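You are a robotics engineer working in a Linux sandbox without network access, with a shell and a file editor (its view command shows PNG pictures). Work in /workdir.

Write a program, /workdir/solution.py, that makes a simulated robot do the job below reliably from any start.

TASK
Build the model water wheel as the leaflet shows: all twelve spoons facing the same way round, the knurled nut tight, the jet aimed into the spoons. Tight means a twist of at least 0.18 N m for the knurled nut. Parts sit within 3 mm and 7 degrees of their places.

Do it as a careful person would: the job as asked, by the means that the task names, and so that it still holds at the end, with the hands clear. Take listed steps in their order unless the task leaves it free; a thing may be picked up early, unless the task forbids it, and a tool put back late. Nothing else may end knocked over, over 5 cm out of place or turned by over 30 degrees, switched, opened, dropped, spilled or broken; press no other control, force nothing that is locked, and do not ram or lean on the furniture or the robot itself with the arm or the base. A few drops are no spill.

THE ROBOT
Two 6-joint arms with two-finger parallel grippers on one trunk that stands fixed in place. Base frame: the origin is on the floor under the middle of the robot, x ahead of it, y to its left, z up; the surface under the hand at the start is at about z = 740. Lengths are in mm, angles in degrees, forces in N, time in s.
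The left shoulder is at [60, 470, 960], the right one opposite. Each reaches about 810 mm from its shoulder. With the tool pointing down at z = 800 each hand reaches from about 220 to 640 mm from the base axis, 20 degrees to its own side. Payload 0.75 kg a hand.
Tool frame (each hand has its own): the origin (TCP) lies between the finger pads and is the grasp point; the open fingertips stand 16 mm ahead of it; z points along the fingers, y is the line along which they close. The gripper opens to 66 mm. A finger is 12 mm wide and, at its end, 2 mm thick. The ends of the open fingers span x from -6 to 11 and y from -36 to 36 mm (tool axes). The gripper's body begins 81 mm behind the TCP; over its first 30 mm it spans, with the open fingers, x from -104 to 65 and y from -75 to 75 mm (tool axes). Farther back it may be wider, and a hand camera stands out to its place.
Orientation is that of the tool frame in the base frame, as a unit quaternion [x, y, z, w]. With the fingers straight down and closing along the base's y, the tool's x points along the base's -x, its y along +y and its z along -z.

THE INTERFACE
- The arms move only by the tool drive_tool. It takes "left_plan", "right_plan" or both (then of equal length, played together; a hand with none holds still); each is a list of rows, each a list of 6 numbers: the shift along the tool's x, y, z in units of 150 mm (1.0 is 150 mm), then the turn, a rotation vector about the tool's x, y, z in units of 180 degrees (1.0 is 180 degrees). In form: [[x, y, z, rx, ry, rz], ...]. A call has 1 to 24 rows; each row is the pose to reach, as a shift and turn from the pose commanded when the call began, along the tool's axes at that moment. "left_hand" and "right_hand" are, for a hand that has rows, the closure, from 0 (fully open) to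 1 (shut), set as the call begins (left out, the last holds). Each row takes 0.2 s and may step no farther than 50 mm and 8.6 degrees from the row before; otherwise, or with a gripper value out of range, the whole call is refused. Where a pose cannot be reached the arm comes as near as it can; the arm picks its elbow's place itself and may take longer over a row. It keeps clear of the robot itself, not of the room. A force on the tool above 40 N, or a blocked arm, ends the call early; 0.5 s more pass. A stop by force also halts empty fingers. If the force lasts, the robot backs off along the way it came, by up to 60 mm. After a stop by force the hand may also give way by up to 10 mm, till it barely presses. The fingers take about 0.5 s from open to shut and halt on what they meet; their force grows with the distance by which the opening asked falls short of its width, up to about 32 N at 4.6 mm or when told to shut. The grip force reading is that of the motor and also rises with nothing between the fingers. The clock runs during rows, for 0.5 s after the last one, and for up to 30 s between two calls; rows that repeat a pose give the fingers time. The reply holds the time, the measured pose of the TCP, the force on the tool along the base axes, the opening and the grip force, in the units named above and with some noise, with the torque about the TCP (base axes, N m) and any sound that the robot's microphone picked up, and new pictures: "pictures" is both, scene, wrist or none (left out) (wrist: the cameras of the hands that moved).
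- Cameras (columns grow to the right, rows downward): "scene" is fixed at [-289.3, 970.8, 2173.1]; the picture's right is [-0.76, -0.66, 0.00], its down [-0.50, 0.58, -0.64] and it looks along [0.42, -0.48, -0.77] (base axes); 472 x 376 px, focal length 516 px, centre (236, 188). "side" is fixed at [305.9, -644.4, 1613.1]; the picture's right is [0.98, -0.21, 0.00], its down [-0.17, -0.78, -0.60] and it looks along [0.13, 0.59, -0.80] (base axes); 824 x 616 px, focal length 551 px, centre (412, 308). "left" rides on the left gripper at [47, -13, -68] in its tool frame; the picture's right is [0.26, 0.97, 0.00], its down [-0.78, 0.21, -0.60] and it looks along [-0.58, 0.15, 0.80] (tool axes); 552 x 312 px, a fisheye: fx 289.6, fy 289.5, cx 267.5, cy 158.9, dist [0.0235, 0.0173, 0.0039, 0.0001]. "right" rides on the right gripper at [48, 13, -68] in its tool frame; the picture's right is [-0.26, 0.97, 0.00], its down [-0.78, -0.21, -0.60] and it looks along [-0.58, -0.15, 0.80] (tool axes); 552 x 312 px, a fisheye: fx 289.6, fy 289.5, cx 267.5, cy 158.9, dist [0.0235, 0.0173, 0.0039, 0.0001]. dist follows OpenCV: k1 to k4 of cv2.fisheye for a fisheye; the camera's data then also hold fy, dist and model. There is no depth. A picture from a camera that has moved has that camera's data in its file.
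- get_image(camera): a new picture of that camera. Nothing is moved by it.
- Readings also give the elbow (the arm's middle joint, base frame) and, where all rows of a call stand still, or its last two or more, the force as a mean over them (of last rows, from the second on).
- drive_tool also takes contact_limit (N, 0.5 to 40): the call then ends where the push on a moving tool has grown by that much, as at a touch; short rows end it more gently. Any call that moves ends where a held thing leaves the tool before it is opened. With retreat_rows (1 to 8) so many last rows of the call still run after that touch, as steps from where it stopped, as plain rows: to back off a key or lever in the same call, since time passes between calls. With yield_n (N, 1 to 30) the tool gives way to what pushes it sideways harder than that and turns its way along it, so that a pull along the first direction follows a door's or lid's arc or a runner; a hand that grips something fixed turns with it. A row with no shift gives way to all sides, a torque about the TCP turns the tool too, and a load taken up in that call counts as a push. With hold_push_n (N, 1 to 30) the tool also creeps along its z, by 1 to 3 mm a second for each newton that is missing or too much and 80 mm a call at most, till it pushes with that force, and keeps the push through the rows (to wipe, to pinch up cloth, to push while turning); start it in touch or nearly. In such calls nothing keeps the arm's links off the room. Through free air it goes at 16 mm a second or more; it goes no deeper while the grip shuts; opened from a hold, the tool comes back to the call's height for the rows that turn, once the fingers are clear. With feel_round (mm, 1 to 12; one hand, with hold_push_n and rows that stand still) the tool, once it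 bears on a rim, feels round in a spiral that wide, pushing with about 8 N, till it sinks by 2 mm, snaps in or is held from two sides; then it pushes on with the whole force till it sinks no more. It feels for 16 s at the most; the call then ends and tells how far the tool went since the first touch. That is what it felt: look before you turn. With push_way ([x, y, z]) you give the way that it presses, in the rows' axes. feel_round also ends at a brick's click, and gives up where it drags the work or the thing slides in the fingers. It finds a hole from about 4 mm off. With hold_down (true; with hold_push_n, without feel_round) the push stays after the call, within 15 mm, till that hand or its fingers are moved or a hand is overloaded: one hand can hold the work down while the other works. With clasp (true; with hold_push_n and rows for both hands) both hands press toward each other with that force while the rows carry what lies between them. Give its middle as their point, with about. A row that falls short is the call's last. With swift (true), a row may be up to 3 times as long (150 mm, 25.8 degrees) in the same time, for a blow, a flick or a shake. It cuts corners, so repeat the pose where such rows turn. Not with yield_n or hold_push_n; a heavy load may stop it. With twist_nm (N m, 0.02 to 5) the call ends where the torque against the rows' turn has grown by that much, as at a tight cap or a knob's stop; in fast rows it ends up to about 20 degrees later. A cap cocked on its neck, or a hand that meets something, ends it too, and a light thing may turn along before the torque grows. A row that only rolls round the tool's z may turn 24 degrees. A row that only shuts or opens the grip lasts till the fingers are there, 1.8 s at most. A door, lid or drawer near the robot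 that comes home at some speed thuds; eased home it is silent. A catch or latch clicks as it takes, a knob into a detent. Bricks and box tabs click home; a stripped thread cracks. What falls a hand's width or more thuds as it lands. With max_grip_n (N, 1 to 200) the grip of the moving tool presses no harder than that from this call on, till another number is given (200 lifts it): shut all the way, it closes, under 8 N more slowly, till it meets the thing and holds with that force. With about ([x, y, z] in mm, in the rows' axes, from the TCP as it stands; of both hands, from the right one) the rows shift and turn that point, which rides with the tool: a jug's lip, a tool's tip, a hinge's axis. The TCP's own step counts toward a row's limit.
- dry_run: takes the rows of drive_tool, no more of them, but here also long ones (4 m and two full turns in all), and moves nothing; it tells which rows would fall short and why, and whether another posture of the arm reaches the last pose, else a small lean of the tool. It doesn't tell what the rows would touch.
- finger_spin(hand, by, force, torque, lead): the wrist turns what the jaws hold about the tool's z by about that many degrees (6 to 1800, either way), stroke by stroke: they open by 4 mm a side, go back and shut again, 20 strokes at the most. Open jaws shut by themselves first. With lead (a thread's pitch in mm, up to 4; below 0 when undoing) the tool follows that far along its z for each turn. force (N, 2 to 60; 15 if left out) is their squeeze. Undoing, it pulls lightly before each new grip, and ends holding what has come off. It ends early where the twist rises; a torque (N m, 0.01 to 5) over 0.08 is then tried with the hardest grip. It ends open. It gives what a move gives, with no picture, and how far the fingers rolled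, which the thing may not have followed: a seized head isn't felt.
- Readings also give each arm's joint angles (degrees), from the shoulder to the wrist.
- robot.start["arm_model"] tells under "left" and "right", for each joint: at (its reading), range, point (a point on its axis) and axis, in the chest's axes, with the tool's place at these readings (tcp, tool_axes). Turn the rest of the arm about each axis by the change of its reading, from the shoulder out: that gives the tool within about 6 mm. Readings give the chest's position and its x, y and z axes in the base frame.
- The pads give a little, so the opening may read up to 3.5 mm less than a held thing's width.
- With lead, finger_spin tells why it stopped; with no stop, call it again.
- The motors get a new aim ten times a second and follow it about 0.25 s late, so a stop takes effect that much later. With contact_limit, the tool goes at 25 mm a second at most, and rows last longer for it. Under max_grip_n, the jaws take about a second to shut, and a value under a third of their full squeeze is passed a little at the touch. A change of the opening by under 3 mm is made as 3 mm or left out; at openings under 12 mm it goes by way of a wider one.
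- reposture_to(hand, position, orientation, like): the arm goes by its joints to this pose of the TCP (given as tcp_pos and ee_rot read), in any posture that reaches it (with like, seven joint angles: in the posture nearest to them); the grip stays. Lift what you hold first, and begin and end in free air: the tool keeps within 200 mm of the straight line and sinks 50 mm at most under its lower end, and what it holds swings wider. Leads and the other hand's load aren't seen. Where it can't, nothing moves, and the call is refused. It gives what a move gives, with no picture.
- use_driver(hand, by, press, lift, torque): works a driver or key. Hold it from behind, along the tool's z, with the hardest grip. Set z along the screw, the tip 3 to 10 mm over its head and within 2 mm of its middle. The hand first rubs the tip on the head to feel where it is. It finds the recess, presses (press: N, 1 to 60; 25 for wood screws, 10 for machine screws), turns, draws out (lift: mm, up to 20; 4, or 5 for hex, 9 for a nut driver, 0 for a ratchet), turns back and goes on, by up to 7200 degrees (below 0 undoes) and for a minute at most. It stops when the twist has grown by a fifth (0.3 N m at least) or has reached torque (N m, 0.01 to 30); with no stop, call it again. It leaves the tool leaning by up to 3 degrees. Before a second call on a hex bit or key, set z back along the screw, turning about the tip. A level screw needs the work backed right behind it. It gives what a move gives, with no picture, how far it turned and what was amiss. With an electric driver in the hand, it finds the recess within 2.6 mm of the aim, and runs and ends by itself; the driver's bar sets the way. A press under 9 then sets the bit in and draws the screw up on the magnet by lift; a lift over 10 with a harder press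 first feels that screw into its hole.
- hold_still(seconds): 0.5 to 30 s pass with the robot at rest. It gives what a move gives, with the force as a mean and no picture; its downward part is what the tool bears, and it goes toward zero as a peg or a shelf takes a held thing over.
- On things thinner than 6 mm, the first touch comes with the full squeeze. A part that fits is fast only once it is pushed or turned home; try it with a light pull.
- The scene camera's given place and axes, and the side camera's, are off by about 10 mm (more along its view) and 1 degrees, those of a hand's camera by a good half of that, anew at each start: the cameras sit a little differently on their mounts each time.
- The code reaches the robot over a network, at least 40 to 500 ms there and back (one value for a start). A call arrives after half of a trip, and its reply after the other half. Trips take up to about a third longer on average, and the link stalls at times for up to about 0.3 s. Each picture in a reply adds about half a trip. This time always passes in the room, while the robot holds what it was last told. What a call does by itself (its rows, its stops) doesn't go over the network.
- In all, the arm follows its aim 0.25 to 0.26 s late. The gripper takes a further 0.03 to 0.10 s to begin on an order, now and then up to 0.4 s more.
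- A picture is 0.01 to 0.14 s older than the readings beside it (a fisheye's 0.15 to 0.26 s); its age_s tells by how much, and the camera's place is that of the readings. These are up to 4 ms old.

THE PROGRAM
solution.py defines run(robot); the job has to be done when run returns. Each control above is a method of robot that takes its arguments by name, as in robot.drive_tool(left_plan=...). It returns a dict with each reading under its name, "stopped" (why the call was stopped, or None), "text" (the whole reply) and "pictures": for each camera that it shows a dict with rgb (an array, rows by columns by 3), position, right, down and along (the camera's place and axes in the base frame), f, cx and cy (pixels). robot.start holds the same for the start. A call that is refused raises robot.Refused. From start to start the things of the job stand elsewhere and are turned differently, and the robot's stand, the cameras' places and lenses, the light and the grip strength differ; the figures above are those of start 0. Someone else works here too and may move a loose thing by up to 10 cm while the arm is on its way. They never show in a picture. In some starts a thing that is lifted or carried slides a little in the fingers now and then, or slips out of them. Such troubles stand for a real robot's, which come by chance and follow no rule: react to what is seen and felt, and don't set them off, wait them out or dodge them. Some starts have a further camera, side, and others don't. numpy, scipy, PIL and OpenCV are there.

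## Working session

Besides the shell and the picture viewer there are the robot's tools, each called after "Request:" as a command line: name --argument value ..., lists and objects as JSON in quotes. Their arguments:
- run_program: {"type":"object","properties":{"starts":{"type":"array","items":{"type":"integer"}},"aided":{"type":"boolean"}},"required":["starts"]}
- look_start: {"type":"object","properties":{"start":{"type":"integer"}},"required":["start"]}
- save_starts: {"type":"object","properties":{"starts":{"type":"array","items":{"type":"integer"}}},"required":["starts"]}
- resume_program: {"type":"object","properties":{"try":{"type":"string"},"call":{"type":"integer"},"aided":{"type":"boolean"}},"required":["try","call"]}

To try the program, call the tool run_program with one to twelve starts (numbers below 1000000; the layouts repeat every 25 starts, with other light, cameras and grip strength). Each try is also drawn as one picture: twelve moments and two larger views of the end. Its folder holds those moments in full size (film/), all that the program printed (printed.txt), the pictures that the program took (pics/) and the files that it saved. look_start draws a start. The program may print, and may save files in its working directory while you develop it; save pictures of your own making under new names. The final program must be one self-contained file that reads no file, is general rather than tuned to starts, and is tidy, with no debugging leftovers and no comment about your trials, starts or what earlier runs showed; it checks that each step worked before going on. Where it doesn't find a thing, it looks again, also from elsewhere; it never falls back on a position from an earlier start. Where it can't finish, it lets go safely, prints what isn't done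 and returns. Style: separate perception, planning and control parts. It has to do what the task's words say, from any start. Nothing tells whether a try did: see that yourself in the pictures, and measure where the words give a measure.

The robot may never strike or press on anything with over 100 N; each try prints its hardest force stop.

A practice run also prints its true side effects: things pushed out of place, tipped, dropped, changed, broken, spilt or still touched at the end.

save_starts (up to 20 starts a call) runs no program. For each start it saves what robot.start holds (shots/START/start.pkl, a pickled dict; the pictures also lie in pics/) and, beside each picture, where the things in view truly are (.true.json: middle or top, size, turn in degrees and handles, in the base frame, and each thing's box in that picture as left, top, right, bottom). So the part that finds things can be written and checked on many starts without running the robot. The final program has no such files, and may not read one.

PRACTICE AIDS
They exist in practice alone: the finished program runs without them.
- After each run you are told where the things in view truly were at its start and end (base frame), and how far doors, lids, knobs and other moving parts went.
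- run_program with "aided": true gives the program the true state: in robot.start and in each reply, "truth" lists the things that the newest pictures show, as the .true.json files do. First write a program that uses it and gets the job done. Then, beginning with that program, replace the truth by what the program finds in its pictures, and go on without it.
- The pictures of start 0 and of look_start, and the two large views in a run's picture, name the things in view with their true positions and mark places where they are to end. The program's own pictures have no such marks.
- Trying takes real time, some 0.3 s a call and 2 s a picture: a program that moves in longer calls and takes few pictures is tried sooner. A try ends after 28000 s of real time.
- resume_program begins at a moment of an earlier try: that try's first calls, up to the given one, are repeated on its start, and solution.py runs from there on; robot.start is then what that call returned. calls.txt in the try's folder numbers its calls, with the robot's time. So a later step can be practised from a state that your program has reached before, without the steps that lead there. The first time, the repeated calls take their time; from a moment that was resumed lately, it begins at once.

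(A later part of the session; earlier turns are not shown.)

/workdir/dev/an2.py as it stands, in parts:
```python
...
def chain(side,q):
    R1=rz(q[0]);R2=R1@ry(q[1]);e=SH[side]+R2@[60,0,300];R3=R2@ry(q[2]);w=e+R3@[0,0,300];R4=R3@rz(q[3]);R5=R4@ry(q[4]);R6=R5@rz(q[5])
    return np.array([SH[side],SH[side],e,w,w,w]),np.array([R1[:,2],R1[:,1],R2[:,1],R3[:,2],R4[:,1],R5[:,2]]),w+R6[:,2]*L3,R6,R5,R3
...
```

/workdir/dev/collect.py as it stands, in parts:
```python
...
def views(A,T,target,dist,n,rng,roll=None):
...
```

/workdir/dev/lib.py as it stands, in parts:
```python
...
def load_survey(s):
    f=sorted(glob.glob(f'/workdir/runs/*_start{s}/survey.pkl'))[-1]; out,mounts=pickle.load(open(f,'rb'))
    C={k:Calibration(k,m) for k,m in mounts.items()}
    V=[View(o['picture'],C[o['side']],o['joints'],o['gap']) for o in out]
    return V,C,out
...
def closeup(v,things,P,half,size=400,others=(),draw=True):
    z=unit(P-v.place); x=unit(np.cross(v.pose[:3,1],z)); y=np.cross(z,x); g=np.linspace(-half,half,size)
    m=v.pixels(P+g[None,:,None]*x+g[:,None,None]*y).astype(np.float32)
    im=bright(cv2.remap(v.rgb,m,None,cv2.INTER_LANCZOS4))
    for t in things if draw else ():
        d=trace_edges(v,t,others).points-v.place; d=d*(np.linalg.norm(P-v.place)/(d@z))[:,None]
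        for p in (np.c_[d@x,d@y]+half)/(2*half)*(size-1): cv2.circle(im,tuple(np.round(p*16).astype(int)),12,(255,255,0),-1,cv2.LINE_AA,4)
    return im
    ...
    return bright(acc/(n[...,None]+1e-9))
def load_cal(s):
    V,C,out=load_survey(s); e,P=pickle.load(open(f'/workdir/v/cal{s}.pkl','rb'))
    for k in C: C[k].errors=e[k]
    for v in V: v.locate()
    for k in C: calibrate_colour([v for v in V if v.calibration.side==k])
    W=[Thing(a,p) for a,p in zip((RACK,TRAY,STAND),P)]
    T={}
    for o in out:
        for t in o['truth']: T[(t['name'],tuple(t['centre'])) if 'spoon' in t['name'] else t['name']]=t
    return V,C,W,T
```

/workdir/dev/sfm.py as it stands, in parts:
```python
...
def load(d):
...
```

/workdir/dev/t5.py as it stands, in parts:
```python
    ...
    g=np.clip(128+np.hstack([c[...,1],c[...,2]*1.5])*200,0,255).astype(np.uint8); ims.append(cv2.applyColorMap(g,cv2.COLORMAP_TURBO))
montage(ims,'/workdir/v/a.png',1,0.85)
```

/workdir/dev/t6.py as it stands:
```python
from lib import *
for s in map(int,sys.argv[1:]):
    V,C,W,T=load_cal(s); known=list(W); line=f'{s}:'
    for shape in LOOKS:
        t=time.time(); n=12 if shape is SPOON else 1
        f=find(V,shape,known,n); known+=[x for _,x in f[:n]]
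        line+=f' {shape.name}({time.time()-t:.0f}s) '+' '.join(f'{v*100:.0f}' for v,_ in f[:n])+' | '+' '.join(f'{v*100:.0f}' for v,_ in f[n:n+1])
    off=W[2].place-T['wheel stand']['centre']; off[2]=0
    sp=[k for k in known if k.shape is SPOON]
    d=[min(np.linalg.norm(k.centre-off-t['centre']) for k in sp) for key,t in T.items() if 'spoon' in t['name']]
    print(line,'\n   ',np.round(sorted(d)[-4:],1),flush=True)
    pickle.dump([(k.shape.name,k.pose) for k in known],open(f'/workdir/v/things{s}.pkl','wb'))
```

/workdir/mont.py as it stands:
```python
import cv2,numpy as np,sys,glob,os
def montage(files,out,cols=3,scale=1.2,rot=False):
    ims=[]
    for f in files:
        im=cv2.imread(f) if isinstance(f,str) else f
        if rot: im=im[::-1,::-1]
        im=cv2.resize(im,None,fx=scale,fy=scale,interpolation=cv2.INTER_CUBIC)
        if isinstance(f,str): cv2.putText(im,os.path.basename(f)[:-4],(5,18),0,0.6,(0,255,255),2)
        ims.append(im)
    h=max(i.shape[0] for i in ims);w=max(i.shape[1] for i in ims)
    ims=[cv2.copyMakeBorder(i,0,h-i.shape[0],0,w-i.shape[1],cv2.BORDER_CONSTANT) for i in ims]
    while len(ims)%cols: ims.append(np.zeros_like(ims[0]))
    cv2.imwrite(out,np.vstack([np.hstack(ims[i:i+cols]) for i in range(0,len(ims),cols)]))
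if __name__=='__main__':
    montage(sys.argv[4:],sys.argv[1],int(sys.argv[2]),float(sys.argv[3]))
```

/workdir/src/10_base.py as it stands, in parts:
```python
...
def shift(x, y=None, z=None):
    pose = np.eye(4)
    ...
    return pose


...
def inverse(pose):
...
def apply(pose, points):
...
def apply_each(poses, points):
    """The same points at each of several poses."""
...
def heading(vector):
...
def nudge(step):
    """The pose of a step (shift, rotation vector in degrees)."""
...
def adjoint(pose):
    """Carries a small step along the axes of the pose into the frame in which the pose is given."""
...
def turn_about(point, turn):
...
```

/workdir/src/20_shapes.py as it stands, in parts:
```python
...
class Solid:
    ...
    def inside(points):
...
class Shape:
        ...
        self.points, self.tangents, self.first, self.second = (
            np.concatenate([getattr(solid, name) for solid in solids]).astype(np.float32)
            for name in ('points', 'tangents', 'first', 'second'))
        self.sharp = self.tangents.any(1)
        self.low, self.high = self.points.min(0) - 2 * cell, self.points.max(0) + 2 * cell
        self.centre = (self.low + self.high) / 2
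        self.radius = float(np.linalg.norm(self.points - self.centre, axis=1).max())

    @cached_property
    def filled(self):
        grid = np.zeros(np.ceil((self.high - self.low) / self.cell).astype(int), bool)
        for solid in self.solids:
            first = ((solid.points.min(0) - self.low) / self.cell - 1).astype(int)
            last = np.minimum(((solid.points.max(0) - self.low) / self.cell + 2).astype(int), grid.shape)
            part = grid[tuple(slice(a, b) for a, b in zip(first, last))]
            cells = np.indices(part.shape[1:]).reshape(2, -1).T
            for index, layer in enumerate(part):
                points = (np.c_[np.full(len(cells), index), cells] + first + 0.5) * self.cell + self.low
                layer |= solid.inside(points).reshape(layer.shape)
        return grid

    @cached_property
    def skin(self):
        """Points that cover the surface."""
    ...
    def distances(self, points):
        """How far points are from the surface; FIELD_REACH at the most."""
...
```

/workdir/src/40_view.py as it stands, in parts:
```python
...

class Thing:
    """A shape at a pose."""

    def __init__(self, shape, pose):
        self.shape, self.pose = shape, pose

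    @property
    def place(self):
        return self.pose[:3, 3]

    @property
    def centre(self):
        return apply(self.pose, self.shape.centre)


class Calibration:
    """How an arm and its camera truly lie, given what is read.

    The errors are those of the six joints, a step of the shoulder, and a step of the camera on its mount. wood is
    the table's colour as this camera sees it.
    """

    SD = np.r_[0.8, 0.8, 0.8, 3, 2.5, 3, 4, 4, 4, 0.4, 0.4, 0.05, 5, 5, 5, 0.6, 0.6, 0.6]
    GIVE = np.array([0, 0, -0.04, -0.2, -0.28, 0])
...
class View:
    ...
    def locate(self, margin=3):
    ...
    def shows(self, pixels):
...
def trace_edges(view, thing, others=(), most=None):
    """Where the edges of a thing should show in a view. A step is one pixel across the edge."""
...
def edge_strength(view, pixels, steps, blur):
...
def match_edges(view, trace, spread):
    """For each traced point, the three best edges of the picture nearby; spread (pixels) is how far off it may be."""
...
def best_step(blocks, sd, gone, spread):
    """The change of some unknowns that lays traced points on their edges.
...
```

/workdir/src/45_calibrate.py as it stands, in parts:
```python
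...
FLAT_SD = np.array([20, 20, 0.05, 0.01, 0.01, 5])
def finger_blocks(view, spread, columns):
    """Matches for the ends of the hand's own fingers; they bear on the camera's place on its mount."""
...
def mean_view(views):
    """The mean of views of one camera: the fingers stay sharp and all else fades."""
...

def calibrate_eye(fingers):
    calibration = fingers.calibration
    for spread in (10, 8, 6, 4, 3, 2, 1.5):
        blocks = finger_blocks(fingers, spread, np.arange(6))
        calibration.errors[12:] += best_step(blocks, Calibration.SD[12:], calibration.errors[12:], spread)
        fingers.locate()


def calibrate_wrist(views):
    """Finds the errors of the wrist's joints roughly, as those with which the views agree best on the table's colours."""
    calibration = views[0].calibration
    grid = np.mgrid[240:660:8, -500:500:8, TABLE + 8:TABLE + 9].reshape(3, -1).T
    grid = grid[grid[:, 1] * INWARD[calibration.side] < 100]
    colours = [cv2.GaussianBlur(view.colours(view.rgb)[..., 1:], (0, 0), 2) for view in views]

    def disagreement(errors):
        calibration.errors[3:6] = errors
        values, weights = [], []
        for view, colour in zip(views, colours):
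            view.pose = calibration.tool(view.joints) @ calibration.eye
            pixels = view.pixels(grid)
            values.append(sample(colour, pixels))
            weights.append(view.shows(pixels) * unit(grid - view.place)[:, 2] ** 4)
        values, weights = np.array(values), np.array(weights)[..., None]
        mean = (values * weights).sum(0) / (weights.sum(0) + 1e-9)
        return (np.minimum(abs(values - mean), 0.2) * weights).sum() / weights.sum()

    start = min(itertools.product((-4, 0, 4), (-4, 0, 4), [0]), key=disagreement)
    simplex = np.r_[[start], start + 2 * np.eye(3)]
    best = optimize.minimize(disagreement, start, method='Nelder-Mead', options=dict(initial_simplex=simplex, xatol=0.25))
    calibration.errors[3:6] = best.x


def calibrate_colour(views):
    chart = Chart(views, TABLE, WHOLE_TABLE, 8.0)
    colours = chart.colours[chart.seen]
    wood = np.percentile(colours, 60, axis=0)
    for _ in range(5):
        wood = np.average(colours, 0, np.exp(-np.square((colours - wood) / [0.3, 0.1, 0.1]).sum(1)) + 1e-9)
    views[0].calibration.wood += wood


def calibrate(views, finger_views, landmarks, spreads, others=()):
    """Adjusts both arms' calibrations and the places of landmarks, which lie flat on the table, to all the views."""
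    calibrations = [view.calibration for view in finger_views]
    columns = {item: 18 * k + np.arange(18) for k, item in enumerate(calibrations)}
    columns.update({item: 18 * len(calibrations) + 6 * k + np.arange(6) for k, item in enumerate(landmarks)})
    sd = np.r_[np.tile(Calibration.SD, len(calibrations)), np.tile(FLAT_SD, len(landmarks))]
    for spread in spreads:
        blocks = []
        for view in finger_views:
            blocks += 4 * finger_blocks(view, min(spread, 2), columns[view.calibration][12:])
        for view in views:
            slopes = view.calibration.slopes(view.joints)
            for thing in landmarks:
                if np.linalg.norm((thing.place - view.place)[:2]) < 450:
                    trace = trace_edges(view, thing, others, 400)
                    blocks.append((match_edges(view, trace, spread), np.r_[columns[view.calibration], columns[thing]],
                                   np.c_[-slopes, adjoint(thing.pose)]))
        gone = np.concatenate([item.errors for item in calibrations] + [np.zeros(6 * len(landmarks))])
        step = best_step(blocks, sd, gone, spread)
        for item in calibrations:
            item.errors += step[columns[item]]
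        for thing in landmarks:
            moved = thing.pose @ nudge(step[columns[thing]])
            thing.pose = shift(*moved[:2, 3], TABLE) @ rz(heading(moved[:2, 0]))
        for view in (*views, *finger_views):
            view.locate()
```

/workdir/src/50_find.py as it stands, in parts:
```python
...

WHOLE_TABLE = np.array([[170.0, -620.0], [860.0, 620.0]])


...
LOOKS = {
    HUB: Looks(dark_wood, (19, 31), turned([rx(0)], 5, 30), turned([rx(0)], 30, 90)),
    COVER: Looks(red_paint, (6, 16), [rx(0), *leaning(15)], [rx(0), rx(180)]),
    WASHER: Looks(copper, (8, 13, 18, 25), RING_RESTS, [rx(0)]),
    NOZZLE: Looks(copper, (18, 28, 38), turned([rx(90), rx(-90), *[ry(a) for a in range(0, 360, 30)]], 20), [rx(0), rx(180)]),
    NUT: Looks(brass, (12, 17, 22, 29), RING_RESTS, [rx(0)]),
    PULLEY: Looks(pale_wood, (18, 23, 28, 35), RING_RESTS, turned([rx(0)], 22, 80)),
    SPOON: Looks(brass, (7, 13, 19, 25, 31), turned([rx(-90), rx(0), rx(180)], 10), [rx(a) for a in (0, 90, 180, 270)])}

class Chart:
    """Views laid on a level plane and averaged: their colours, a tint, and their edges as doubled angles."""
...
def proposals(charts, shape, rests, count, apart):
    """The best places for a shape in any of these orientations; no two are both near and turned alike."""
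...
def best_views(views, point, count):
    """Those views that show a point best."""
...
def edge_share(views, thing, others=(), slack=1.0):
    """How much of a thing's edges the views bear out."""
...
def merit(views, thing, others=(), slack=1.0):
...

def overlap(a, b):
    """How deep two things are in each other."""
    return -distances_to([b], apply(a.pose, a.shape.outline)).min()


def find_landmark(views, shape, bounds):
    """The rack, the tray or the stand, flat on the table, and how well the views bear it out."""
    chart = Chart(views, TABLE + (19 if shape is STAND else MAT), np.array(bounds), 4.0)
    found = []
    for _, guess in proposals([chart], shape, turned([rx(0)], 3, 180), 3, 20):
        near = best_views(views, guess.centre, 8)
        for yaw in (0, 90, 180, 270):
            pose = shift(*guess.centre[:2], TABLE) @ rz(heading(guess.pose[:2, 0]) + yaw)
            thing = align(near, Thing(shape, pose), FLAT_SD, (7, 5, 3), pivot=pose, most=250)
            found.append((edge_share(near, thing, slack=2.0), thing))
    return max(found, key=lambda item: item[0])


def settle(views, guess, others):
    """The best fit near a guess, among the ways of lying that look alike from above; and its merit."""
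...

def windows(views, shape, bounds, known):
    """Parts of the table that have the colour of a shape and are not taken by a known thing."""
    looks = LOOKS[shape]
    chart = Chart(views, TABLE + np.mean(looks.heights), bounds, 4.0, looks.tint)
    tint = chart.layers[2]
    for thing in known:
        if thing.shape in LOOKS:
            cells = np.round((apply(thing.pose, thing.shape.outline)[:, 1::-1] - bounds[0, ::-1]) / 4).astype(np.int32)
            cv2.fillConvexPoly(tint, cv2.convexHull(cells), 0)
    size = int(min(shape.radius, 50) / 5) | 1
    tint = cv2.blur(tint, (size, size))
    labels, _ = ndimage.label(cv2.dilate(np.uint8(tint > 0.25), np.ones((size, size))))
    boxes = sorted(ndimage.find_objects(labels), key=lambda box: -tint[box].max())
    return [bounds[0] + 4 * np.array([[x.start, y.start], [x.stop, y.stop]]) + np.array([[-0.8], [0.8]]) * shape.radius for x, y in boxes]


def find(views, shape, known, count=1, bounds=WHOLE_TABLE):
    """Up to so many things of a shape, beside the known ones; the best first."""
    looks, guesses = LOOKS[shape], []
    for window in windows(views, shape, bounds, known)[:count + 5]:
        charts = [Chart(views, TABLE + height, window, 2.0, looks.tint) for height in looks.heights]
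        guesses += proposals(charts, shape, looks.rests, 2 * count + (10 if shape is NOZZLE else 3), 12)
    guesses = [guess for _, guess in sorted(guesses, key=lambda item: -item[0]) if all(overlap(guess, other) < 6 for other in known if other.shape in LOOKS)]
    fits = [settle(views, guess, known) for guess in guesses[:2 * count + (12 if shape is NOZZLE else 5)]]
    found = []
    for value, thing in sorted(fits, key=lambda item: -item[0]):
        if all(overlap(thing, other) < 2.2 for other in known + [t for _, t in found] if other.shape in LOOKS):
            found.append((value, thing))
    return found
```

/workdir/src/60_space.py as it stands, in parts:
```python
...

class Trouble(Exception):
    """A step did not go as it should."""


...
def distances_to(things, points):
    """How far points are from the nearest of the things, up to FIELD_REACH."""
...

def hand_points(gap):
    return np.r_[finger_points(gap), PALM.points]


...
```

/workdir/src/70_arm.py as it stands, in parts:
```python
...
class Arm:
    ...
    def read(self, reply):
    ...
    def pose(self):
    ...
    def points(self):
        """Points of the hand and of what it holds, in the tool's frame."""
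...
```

```bash
cd /workdir; python3 - <<'E'
s=open('/workdir/src/20_shapes.py').read()
s=s.replace('''    @cached_property
    def field(self):''','''    @cached_property
    def inner(self):
        """Some points spread through the inside."""
        cells = np.argwhere(self.filled)
        return (cells[np.random.default_rng(0).integers(len(cells), size=200)] + 0.5) * self.cell + self.low

    @cached_property
    def field(self):''')
open('/workdir/src/20_shapes.py','w').write(s)
s=open('/workdir/src/50_find.py').read()
s=s.replace('''def overlap(a, b):
    """How deep two things are in each other."""
    return -distances_to([b], apply(a.pose, a.shape.outline)).min()
''','''def overlap(thing, others):
    """How much of a thing lies in the space that other parts take."""
    return (distances_to([other for other in others if other.shape in LOOKS], apply(thing.pose, thing.shape.inner)) < 0.5).mean()
''')
s=s.replace("if all(overlap(guess, other) < 6 for other in known if other.shape in LOOKS)]","if overlap(guess, known) < 0.3]")
s=s.replace("if all(overlap(thing, other) < 2.2 for other in known + [t for _, t in found] if other.shape in LOOKS):","if overlap(thing, known + [other for _, other in found]) < 0.12:")
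a=s.index("    NUT: Looks"); b=s.index("    PULLEY: Looks"); nut=s[a:b]; s=s[:a]+s[b:]
s=s.replace("for a in (0, 90, 180, 270)])}","for a in (0, 90, 180, 270)]),\n"+nut.rstrip(',\n')+"}")
open('/workdir/src/50_find.py','w').write(s)
E
cd dev; export OMP_NUM_THREADS=1 OPENBLAS_NUM_THREADS=1; python3 t6.py 0 1 2 3 4 5 6 & python3 t6.py 7 8 9 10 11 12; wait
cat > t7.py <<'E'
from lib import *
SH={k.name:k for k in(RACK,TRAY,STAND,*LOOKS)}
ims=[]
for s in map(int,sys.argv[2].split(',')):
    V,C,W,T=load_cal(s); K=[Thing(SH[n],p) for n,p in pickle.load(open(f'/workdir/v/things{s}.pkl','rb'))]
    for t in K:
        if t.shape.name in sys.argv[1].split(','):
            for v in best_views(V,t.centre,int(sys.argv[3])):
                im=closeup(v,[t],t.centre,max(42,t.shape.radius*1.15),int(sys.argv[5]),K); cv2.putText(im,f'{s} {merit(best_views(V,t.centre,6),t,K)*100:.0f}',(3,14),0,.5,(0,0,255),2); ims.append(im)
montage(ims,'/workdir/v/a.png',int(sys.argv[4]),1)
E
python3 t7.py washer,nozzle,nut,pulley 0,1,2,3,4,5,6,7,8,9,10,11,12 1 8 190
```

```text
0: hub(3s) 99 | 41 cover(1s) 110 | 41 washer(1s) 112 | 59 nozzle(12s) 93 | 47 pulley(4s) 87 | 52 spoon(22s) 98 97 96 96 95 94 94 94 92 92 91 83 |  nut(2s) 105 | 49 
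    [3.6 3.6 4.1 4.1]
7: hub(3s) 97 | 43 cover(1s) 116 | 40 washer(3s) 112 | 65 nozzle(22s) 103 | 52 pulley(5s) 91 | 54 spoon(15s) 91 88 88 88 87 86 85 85 84 82 79 73 |  nut(1s) 107 | 29 
    [6.3 6.6 6.7 7. ]
8: hub(2s) 97 | 41 cover(1s) 113 | 32 washer(2s) 119 | 64 nozzle(12s) 98 | 51 pulley(4s) 90 | 59 spoon(16s) 101 100 97 97 97 96 96 95 95 95 92 75 |  nut(1s) 103 | 54 
    [1.8 2.  2.3 3. ]
1: hub(3s) 96 | 37 cover(1s) 115 | 21 washer(2s) 105 | 76 nozzle(14s) 103 | 46 pulley(4s) 94 | 52 spoon(21s) 98 97 95 95 94 94 93 91 91 90 89 77 |  nut(2s) 107 | 61 
    [1.7 1.8 2.8 3.4]
9: hub(2s) 98 | 40 cover(1s) 88 | 30 washer(2s) 77 | 75 nozzle(13s) 83 | 49 pulley(6s) 79 | 46 spoon(17s) 88 87 87 86 85 81 80 79 78 75 74 70 | 69 nut(1s) 105 | 60 
    [20.1 20.3 21.8 53.8]
2: hub(2s) 94 | 38 cover(1s) 107 | 68 washer(2s) 98 | 58 nozzle(16s) 102 | 53 pulley(4s) 91 | 51 spoon(17s) 99 98 97 93 93 93 93 92 92 92 91 80 | 67 nut(1s) 99 | 41 
    [1.8 1.9 2.  2.6]
3: hub(3s) 94 | 57 cover(1s) 109 | 46 washer(2s) 100 | 82 nozzle(13s) 100 | 45 pulley(4s) 86 | 54 spoon(16s) 95 89 88 88 87 85 85 85 84 84 66 |  nut(1s) 100 | 56 
    [ 4.3  4.6  4.8 92.6]
10: hub(2s) 92 | 34 cover(1s) 118 | 29 washer(3s) 108 | 70 nozzle(20s) 59 | 58 pulley(4s) 87 | 59 spoon(22s) 92 92 91 91 91 90 90 90 89 87 87 74 | 57 nut(1s) 94 | 51 
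    [2.  2.3 2.4 2.7]
4: hub(2s) 101 | 46 cover(1s) 111 | 43 washer(2s) 105 | 59 nozzle(12s) 99 | 43 pulley(4s) 87 | 60 spoon(21s) 105 102 102 97 96 94 91 91 90 89 86 80 | 51 nut(2s) 114 | 43 
    [4.9 4.9 4.9 5. ]
11: hub(2s) 99 | 42 cover(1s) 110 | 28 washer(2s) 109 | 70 nozzle(15s) 104 | 49 pulley(3s) 93 | 57 spoon(18s) 98 96 95 95 93 93 93 89 86 82 79 78 | 60 nut(1s) 101 | 32 
    [3.6 3.9 5.5 6.5]
12: hub(2s) 96 | 36 cover(1s) 106 | 67 washer(1s) 103 | 64 nozzle(10s) 93 | 52 pulley(4s) 91 | 56 spoon(18s) 94 94 91 90 90 87 86 86 85 84 81 74 |  nut(2s) 104 | 45 
    [1.9 2.2 3.1 7.4]
5: hub(2s) 95 | 32 cover(1s) 114 | 27 washer(3s) 110 | 99 nozzle(22s) 102 | 43 pulley(6s) 90 | 50 spoon(25s) 95 94 92 91 91 91 90 88 87 86 85 81 | 63 nut(2s) 109 | 83 
    [2.6 2.6 3.1 3.3]
6: hub(3s) 92 | 40 cover(1s) 110 | 33 washer(3s) 107 | 60 nozzle(22s) 100 | 51 pulley(5s) 84 | 56 spoon(24s) 89 88 88 83 79 77 77 76 71 71 70 60 | 58 nut(2s) 97 |  
    [3.8 4.9 8.5 8.6]
```

View /workdir/v/a.png

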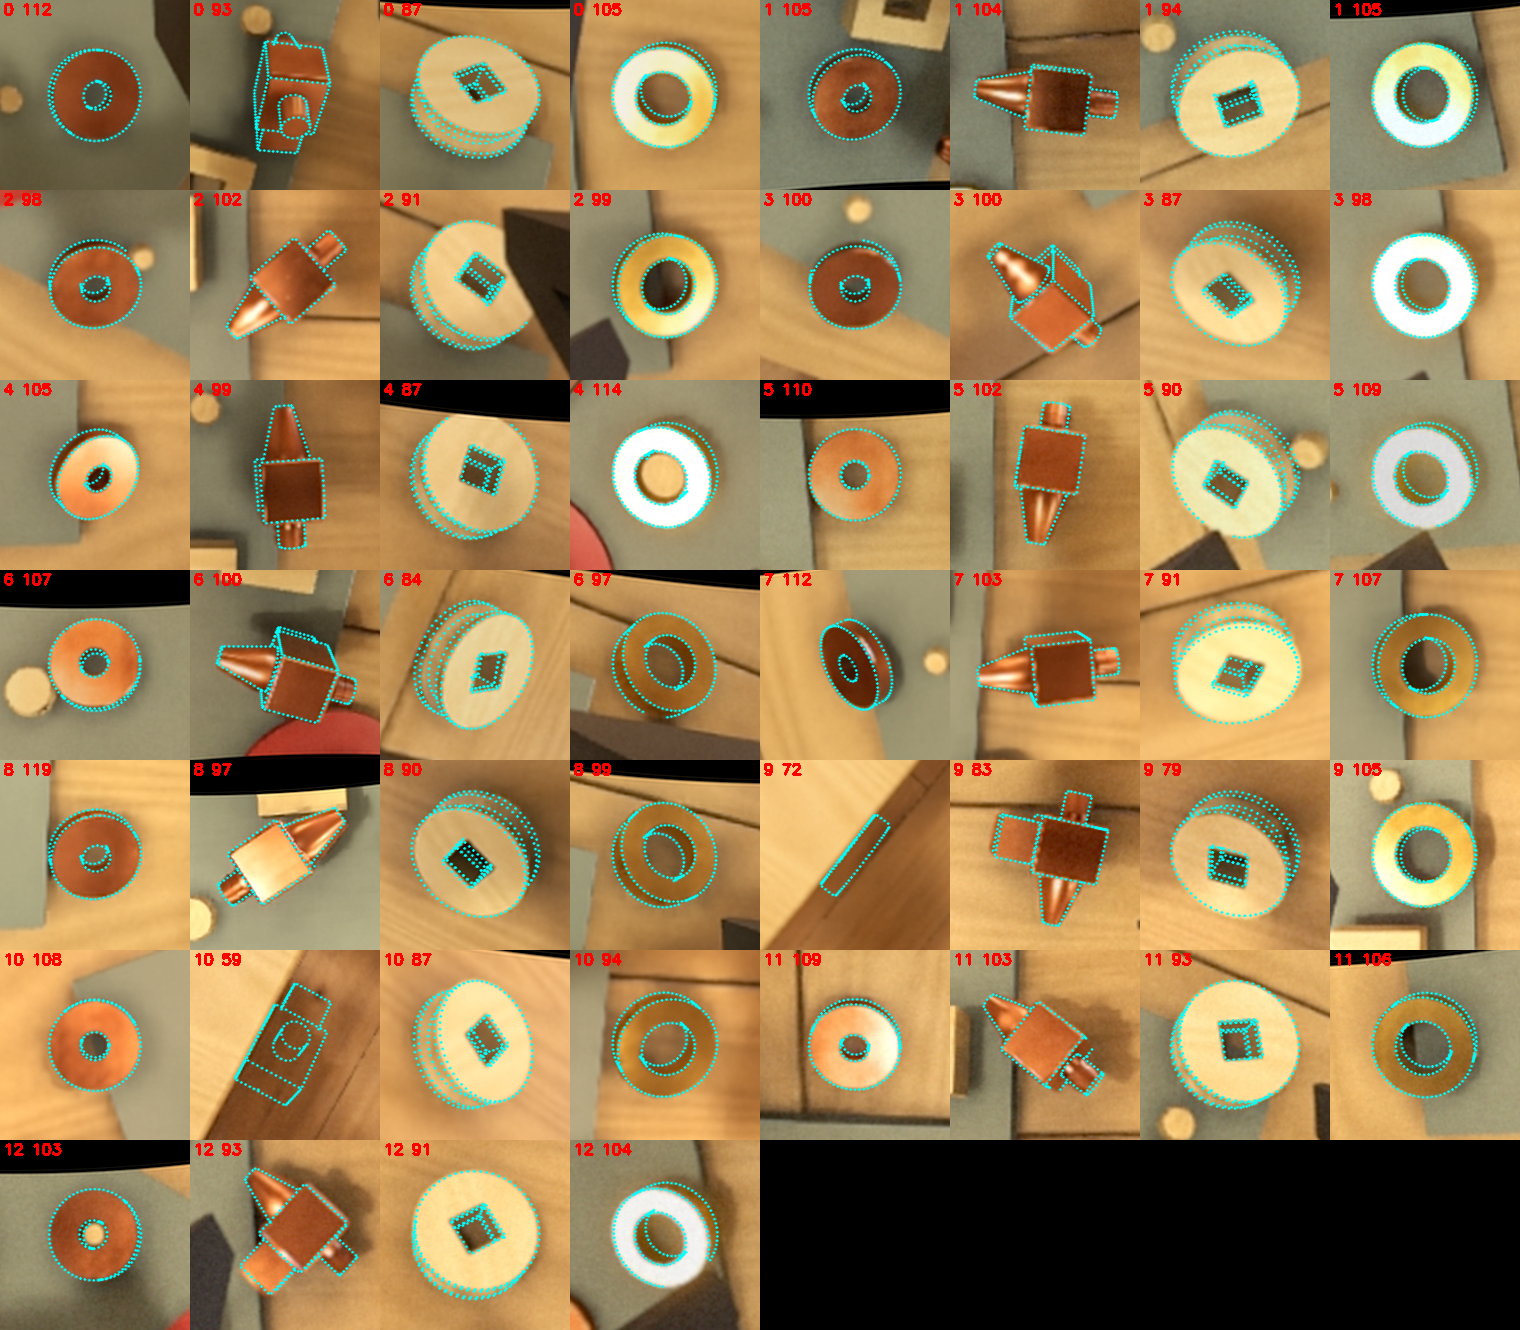

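```bash
cd /workdir; python3 - <<'E'
s=open('/workdir/src/60_space.py').read()
a=s.index('class Trouble'); b=s.index('def hand_points')
s=s[:a]+s[b:]
open('/workdir/src/60_space.py','w').write(s)
s=open('/workdir/src/40_view.py').read()
a=s.index('class Thing'); b=s.index('class Calibration')
s=s[:a]+s[b:]
open('/workdir/src/40_view.py','w').write(s)

s=open('/workdir/src/45_calibrate.py').read()
a=s.index('def calibrate(views,')
s=s[:a]+'''def calibrate(surveys, landmarks, spreads):
    """Adjusts the arms' calibrations, and the places of landmarks that lie flat on the table, to the views.

    Both are given by side. The last view of each survey is the one of its fingers.
    """
    calibrations = [views[0].calibration for views in surveys.values()]
    things = list(dict.fromkeys(itertools.chain(*landmarks.values())))
    columns = {item: 18 * k + np.arange(18) for k, item in enumerate(calibrations)}
    columns.update({item: 18 * len(calibrations) + 6 * k + np.arange(6) for k, item in enumerate(things)})
    sd = np.r_[np.tile(Calibration.SD, len(calibrations)), np.tile(FLAT_SD, len(things))]
    for spread in spreads:
        blocks = []
        for side, (*views, fingers) in surveys.items():
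            own = columns[fingers.calibration]
            blocks += 4 * finger_blocks(fingers, min(spread, 2), own[12:])
            for view in views:
                slopes = view.calibration.slopes(view.joints)
                blocks += [(match_edges(view, trace_edges(view, thing, landmarks[side], 400), spread),
                            np.r_[own, columns[thing]], np.c_[-slopes, adjoint(thing.pose)])
                           for thing in landmarks[side] if np.linalg.norm((thing.place - view.place)[:2]) < 480]
        gone = np.concatenate([item.errors for item in calibrations] + [np.zeros(6 * len(things))])
        step = best_step(blocks, sd, gone, spread)
        for item in calibrations:
            item.errors += step[columns[item]]
        for thing in things:
            moved = thing.pose @ nudge(step[columns[thing]])
            thing.pose = shift(*moved[:2, 3], TABLE) @ rz(heading(moved[:2, 0]))
        for view in itertools.chain(*surveys.values()):
            view.locate()


def mismatch(surveys, mats):
    """The move that lays what the right arm has seen on what the left has seen, judged by each other's mats."""
    middle = (mats[LEFT].place + mats[RIGHT].place) / 2
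    moves = np.array([shift(x, y, 0) @ turn_about(middle, rz(yaw))
                      for x, y, yaw in itertools.product(range(-36, 37, 4), range(-36, 37, 4), (-3, -1.5, 0, 1.5, 3))])
    scores = np.zeros(len(moves))
    for side, mat, poses in ((LEFT, mats[RIGHT], moves), (RIGHT, mats[LEFT], np.linalg.inv(moves))):
        for view in best_views(surveys[side][:-1], (middle + mat.place) / 2, 5):
            trace = trace_edges(view, mat, most=200)
            pixels = view.pixels(apply_each(poses, trace.points))
            strength = edge_strength(view, pixels, trace.steps, 2.0) * view.shows(pixels)
            scores += (strength / (strength + 0.05)).sum(1)
    return moves[scores.argmax()]


def read_surveys(views):
    """Calibrates both arms by their surveys. Returns the rack, the tray and the stand."""
    surveys, mats, stands = {}, {}, {}
    for side, shape in ((LEFT, RACK), (RIGHT, TRAY)):
        own = [view for view in views if view.calibration.side == side]
        surveys[side] = own + [mean_view(own)]
        for step in (calibrate_eye, calibrate_wrist, calibrate_colour):
            step(surveys[side])
            for view in surveys[side]:
                view.locate()
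        mats[side] = find_landmark(own, shape, np.array([[150, -330], [800, 330]]) - [0, 300 * INWARD[side]])
        stands[side] = find_landmark(own, STAND, [[150, -350], [800, 300]])
        calibrate({side: surveys[side]}, {side: [mats[side], stands[side]]}, (6, 4, 3, 2))
    move = mismatch(surveys, mats)
    errors = surveys[RIGHT][0].calibration.errors
    errors[0] += heading(move[:2, 0])
    errors[6:9] += apply(move, SHOULDERS[RIGHT]) - SHOULDERS[RIGHT]
    for thing in (mats[RIGHT], stands[RIGHT]):
        thing.pose = move @ thing.pose
    for view in surveys[RIGHT]:
        view.locate()
    calibrate(surveys, {side: [*mats.values(), stands[side]] for side in surveys}, (5, 4, 3, 2, 1.5, 1.2))
    return mats[LEFT], mats[RIGHT], stands[views[-1].calibration.side]
'''
s=s.replace('''def calibrate_eye(fingers):
    calibration = fingers.calibration
''','''def calibrate_eye(survey):
    fingers, calibration = survey[-1], survey[-1].calibration
''').replace('''def calibrate_wrist(views):''','''def calibrate_wrist(survey):''').replace('''    calibration = views[0].calibration
    grid''','''    views, calibration = survey[:-1], survey[-1].calibration
    grid''').replace('''def calibrate_colour(views):
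    chart = Chart(views, TABLE, WHOLE_TABLE, 8.0)''','''def calibrate_colour(survey):
    chart = Chart(survey[:-1], TABLE, np.array([[200, -600], [800, 600]]), 8.0)''').replace("views[0].calibration.wood += wood","survey[-1].calibration.wood += wood")
open('/workdir/src/55_calibrate.py','w').write(s)
import os; os.remove('/workdir/src/45_calibrate.py')

s=open('/workdir/src/50_find.py').read()
s=s.replace("WHOLE_TABLE = np.array([[170.0, -620.0], [860.0, 620.0]])\n","GOOD_MERIT, FAIR_MERIT = 0.8, 0.66\n")
s=s.replace('''    """The rack, the tray or the stand, flat on the table, and how well the views bear it out."""''','''    """The rack, the tray or the stand, flat on the table."""''').replace('''    return max(found, key=lambda item: item[0])


def settle''','''    return max(found, key=lambda item: item[0])[1]


def settle''')
s=s.replace("(18, 28, 38), turned","(18, 29, 40, 51), turned")
a=s.index('def windows(')
s=s[:a]+'''def windows(views, shape, scene, known, bounds):
    """Parts of the table that have the colour of a shape and are not taken by a known thing; the likeliest first."""
    looks = LOOKS[shape]
    charts = [Chart(views, TABLE + height, bounds, 4.0, looks.tint) for height in (looks.heights[0], looks.heights[-1])]
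    tint = np.maximum(*(chart.layers[2] for chart in charts)) * (scene.off_leaflet(charts[0].points) > -15)
    for thing in known:
        if thing.shape in LOOKS:
            cells = np.round((apply(thing.pose, thing.shape.outline)[:, 1::-1] - bounds[0, ::-1]) / 4).astype(np.int32)
            cv2.fillConvexPoly(tint, cv2.convexHull(cells), 0)
    size = int(min(shape.radius, 50) / 5) | 1
    tint = cv2.blur(tint, (size, size))
    labels, _ = ndimage.label(cv2.dilate(np.uint8(tint > 0.22), np.ones((size, size))))
    margin = np.array([[-0.8], [0.8]]) * shape.radius
    return [bounds[0] + 4 * np.array([[x.start, y.start], [x.stop, y.stop]]) + margin
            for x, y in sorted(ndimage.find_objects(labels), key=lambda box: -tint[box].max())]


def find(views, shape, scene, known, count=1, bounds=None, raised=0.0):
    """Up to so many things of a shape, beside the known ones."""
    looks, found = LOOKS[shape], []
    bounds = scene.bounds if bounds is None else np.clip(bounds, *scene.bounds)
    while len(found) < count:
        wanted, guesses, fits = count - len(found), [], []
        for window in windows(views, shape, scene, known + found, bounds)[:wanted + 4]:
            charts = [Chart(views, TABLE + raised + height, window, 2.0, looks.tint) for height in looks.heights]
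            guesses += proposals(charts, shape, looks.rests, 2 * wanted + 8, 12)
        before = len(found)
        for _, guess in sorted(guesses, key=lambda item: -item[0]):
            good = [thing for value, thing in fits if value > GOOD_MERIT + 0.05]
            if overlap(guess, known + found + good) < 0.3 and len(fits) < 2 * wanted + 8:
                fits.append(settle(views, guess, known + found))
        for value, thing in sorted(fits, key=lambda item: -item[0]):
            if value > FAIR_MERIT and len(found) < count and overlap(thing, known + found) < 0.12:
                thing.merit = value
                found.append(thing)
        if len(found) == before:
            break
    return found
'''
open('/workdir/src/50_find.py','w').write(s)
E
cat > src/38_scene.py <<'E'
# ----------------------------------------------------------------------------------------------------------------
# The scene
# ----------------------------------------------------------------------------------------------------------------


class Trouble(Exception):
    """A step did not go as it should."""


class Thing:
    """A shape at a pose. merit says how well the pictures bore it out."""

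    def __init__(self, shape, pose):
        self.shape, self.pose, self.merit = shape, pose, 1.0

    @property
    def place(self):
        return self.pose[:3, 3]

    @property
    def centre(self):
        return apply(self.pose, self.shape.centre)


def distances_to(things, points):
    """How far points are from the nearest of the things, up to FIELD_REACH."""
    flat = points.reshape(-1, 3)
    gaps, (x, y, z) = np.full(len(flat), FIELD_REACH), np.ascontiguousarray(flat.T)
    for thing in things:
        centre = thing.centre
        reach = abs(thing.pose[:3, :3]) @ (thing.shape.high - thing.shape.low) / 2 + FIELD_REACH
        near = np.flatnonzero(abs(z - centre[2]) < reach[2])
        near = near[(abs(x[near] - centre[0]) < reach[0]) & (abs(y[near] - centre[1]) < reach[1])]
        if len(near):
            gaps[near] = np.minimum(gaps[near], thing.shape.distances(apply(inverse(thing.pose), flat[near])))
    return gaps.reshape(points.shape[:-1])


class Scene:
    """What is known of the table. Till it has been surveyed, the hands stay above all that may be on it.

    middle is the point between the two mats; the table and the leaflet are placed by it.
    """

    def __init__(self):
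        self.things = []
        self.floor = TABLE + AXLE_TOP + 5
        self.middle = np.array([400.0, -40.0])

    def furnish(self, rack, tray, stand):
        self.things += [rack, tray, stand]
        self.floor, self.middle = TABLE, (rack.place + tray.place)[:2] / 2

    @property
    def bounds(self):
        return self.middle + np.array([[-225.0, -590.0], [400.0, 590.0]])

    def all(self, shape):
        return [thing for thing in self.things if thing.shape is shape]

    def without(self, *things):
        return [thing for thing in self.things if thing not in things]

    def off_leaflet(self, points):
        """How far points are from the space in which the leaflet leans."""
        x, y, z = np.moveaxis(points - [*self.middle, TABLE], -1, 0)
        return np.maximum(0.87 * (170 - x) + 0.5 * z, abs(y) - 265)

    def room(self, points, things):
        """How far points are from the table, the robot's platform, the leaflet and these things, up to FIELD_REACH."""
        platform = np.maximum(points[..., 0] - 188, points[..., 2] - 838)
        return np.minimum.reduce([points[..., 2] - self.floor, platform, self.off_leaflet(points), distances_to(things, points)])
E
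cd dev; python3 - <<'E'
s=open('lib.py').read(); s=s[:s.index('def load_cal')]+'''def load_cal(s):
    V,C,out=load_survey(s); e,P=pickle.load(open(f'/workdir/v/cal{s}.pkl','rb'))
    for k in C: C[k].errors,C[k].wood=e[k]
    for v in V: v.locate()
    W=[Thing(a,p) for a,p in zip((RACK,TRAY,STAND),P)]
    T={}
    for o in out:
        for t in o['truth']: T[(t['name'],tuple(t['centre'])) if 'spoon' in t['name'] else t['name']]=t
    return V,C,W,T
SH={k.name:k for k in(RACK,TRAY,STAND,*LOOKS)}
'''
open('lib.py','w').write(s)
E
cat > t4.py <<'E'
from lib import *
for s in map(int,sys.argv[1:]):
    V,C,out=load_survey(s); t=time.time(); W=list(read_surveys(V)); t1=time.time()-t
    T={t['name']:t for o in out for t in o['truth']}
    sh=np.array([edge_share(best_views([v for v in V if v.calibration.side==sd],w.centre,6),w,W) for sd in C for w in W])
    pickle.dump(({k:(c.errors,c.wood) for k,c in C.items()},[w.pose for w in W]),open(f'/workdir/v/cal{s}.pkl','wb'))
    V,C,W,T=load_cal(s); sc=Scene(); sc.furnish(*W); line=f'{s}: {t1:.0f}s {sh} yaw {heading(W[2].pose[:2,0])-90-T["wheel stand"]["yaw"]:.1f}\n   '
    for shape in LOOKS:
        t=time.time(); n=12 if shape is SPOON else 1
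        f=find(V,shape,sc,sc.things,n); sc.things+=f
        line+=f' {shape.name}({time.time()-t:.0f}s) '+' '.join(f'{x.merit*100:.0f}' for x in f)
    off=W[2].place-T['wheel stand']['centre']; off[2]=0
    d=[min(np.linalg.norm(k.centre-off-t['centre']) for k in sc.all(SPOON)) for key,t in T.items() if 'spoon' in t['name']]
    print(line,np.round(sorted(d)[-3:],1),flush=True)
    pickle.dump([(k.shape.name,k.pose) for k in sc.things],open(f'/workdir/v/things{s}.pkl','wb'))
E
export OMP_NUM_THREADS=1 OPENBLAS_NUM_THREADS=1; python3 t4.py 0 1 2 3 4 5 6 & python3 t4.py 7 8 9 10 11 12; wait
```

```text
7: 9s [0.59 0.68 0.72 0.61 0.82 0.7 ] yaw -0.7
    hub(3s) 97 cover(1s) 116 washer(2s) 112 nozzle(17s) 103 pulley(5s) 91 spoon(16s) 90 88 88 87 87 87 86 85 84 84 81 79 nut(2s) 107 [ 6.6  7.  40.2]
0: 9s [0.69 0.73 0.8  0.57 0.78 0.65] yaw 0.4
    hub(3s) 99 cover(1s) 110 washer(1s) 111 nozzle(15s) 91 pulley(5s) 87 spoon(17s) 98 98 97 96 96 94 94 94 92 92 90 82 nut(2s) 105 [4.  4.3 4.5]
8: 9s [0.62 0.76 0.75 0.52 0.79 0.6 ] yaw -0.0
    hub(3s) 97 cover(2s) 113 washer(1s) 119 nozzle(12s) 98 pulley(5s) 90 spoon(18s) 100 99 97 97 96 96 96 95 95 95 92 74 nut(2s) 103 [2.5 2.6 3.7]
1: 9s [0.66 0.65 0.75 0.53 0.79 0.63] yaw -0.1
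    hub(3s) 97 cover(1s) 115 washer(1s) 105 nozzle(13s) 103 pulley(5s) 93 spoon(18s) 97 97 96 95 94 94 93 92 92 90 89 85 nut(2s) 106 [1.7 1.8 3. ]
2: 9s [0.63 0.   0.73 0.51 0.78 0.62] yaw 0.2
    hub(2s) 94 cover(1s) 106 washer(2s) 98 nozzle(14s) 102 pulley(5s) 91 spoon(18s) 99 98 97 93 93 93 93 92 92 92 91 80 nut(2s) 99 [2.3 2.3 2.6]
9: 9s [0.64 0.56 0.69 0.43 0.78 0.53] yaw 0.4
    hub(3s) 99 cover(2s) 106 washer(2s) 102 nozzle(13s) 86 pulley(5s) 79 spoon(20s) 97 92 88 88 86 85 84 82 81 79 78 71 nut(2s) 105 [2.2 2.8 3.2]
10: 8s [0.67 0.46 0.77 0.55 0.79 0.69] yaw 0.4
    hub(3s) 92 cover(1s) 118 washer(2s) 108 nozzle(13s)  pulley(5s) 87 spoon(17s) 95 92 91 91 91 90 90 90 89 88 84 74 nut(2s) 94 [2.5 2.5 2.8]
3: 8s [0.61 0.58 0.68 0.39 0.76 0.6 ] yaw -0.4
    hub(2s) 94 cover(1s) 109 washer(2s) 100 nozzle(13s) 89 pulley(5s) 87 spoon(20s) 94 90 88 88 88 87 86 85 85 85 84 72 nut(2s) 100 [4.  4.1 4.8]
4: 8s [0.67 0.51 0.73 0.48 0.75 0.53] yaw -0.5
    hub(2s) 101 cover(2s) 110 washer(1s) 105 nozzle(11s) 99 pulley(5s) 87 spoon(16s) 105 101 101 97 96 94 91 91 90 89 86 80 nut(2s) 114 [3.5 3.7 4. ]
11: 9s [0.68 0.74 0.77 0.6  0.78 0.56] yaw 0.2
    hub(2s) 99 cover(1s) 110 washer(1s) 109 nozzle(14s) 104 pulley(5s) 93 spoon(15s) 98 97 95 94 93 93 93 90 89 86 80 80 nut(2s) 102 [3.3 4.7 5.4]
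12: 9s [0.62 0.67 0.74 0.38 0.8  0.67] yaw -0.1
    hub(2s) 96 cover(2s) 106 washer(1s) 103 nozzle(11s) 85 pulley(5s) 90 spoon(18s) 95 94 90 90 89 87 86 85 84 81 77 74 nut(2s) 103 [ 3.1  3.1 67.4]
5: 9s [0.64 0.64 0.68 0.59 0.79 0.67] yaw -0.1
    hub(3s) 95 cover(1s) 114 washer(2s) 110 nozzle(19s) 102 pulley(5s) 90 spoon(21s) 96 93 92 91 91 91 90 88 87 85 85 83 nut(2s) 109 [2.7 2.7 3.2]
6: 9s [0.6  0.63 0.77 0.38 0.71 0.63] yaw -0.2
    hub(3s) 92 cover(2s) 110 washer(2s) 106 nozzle(17s) 100 pulley(6s) 84 spoon(36s) 89 89 87 84 80 79 78 77 76 73 71 nut(3s) 97 [ 3.7  6.2 56.8]
```

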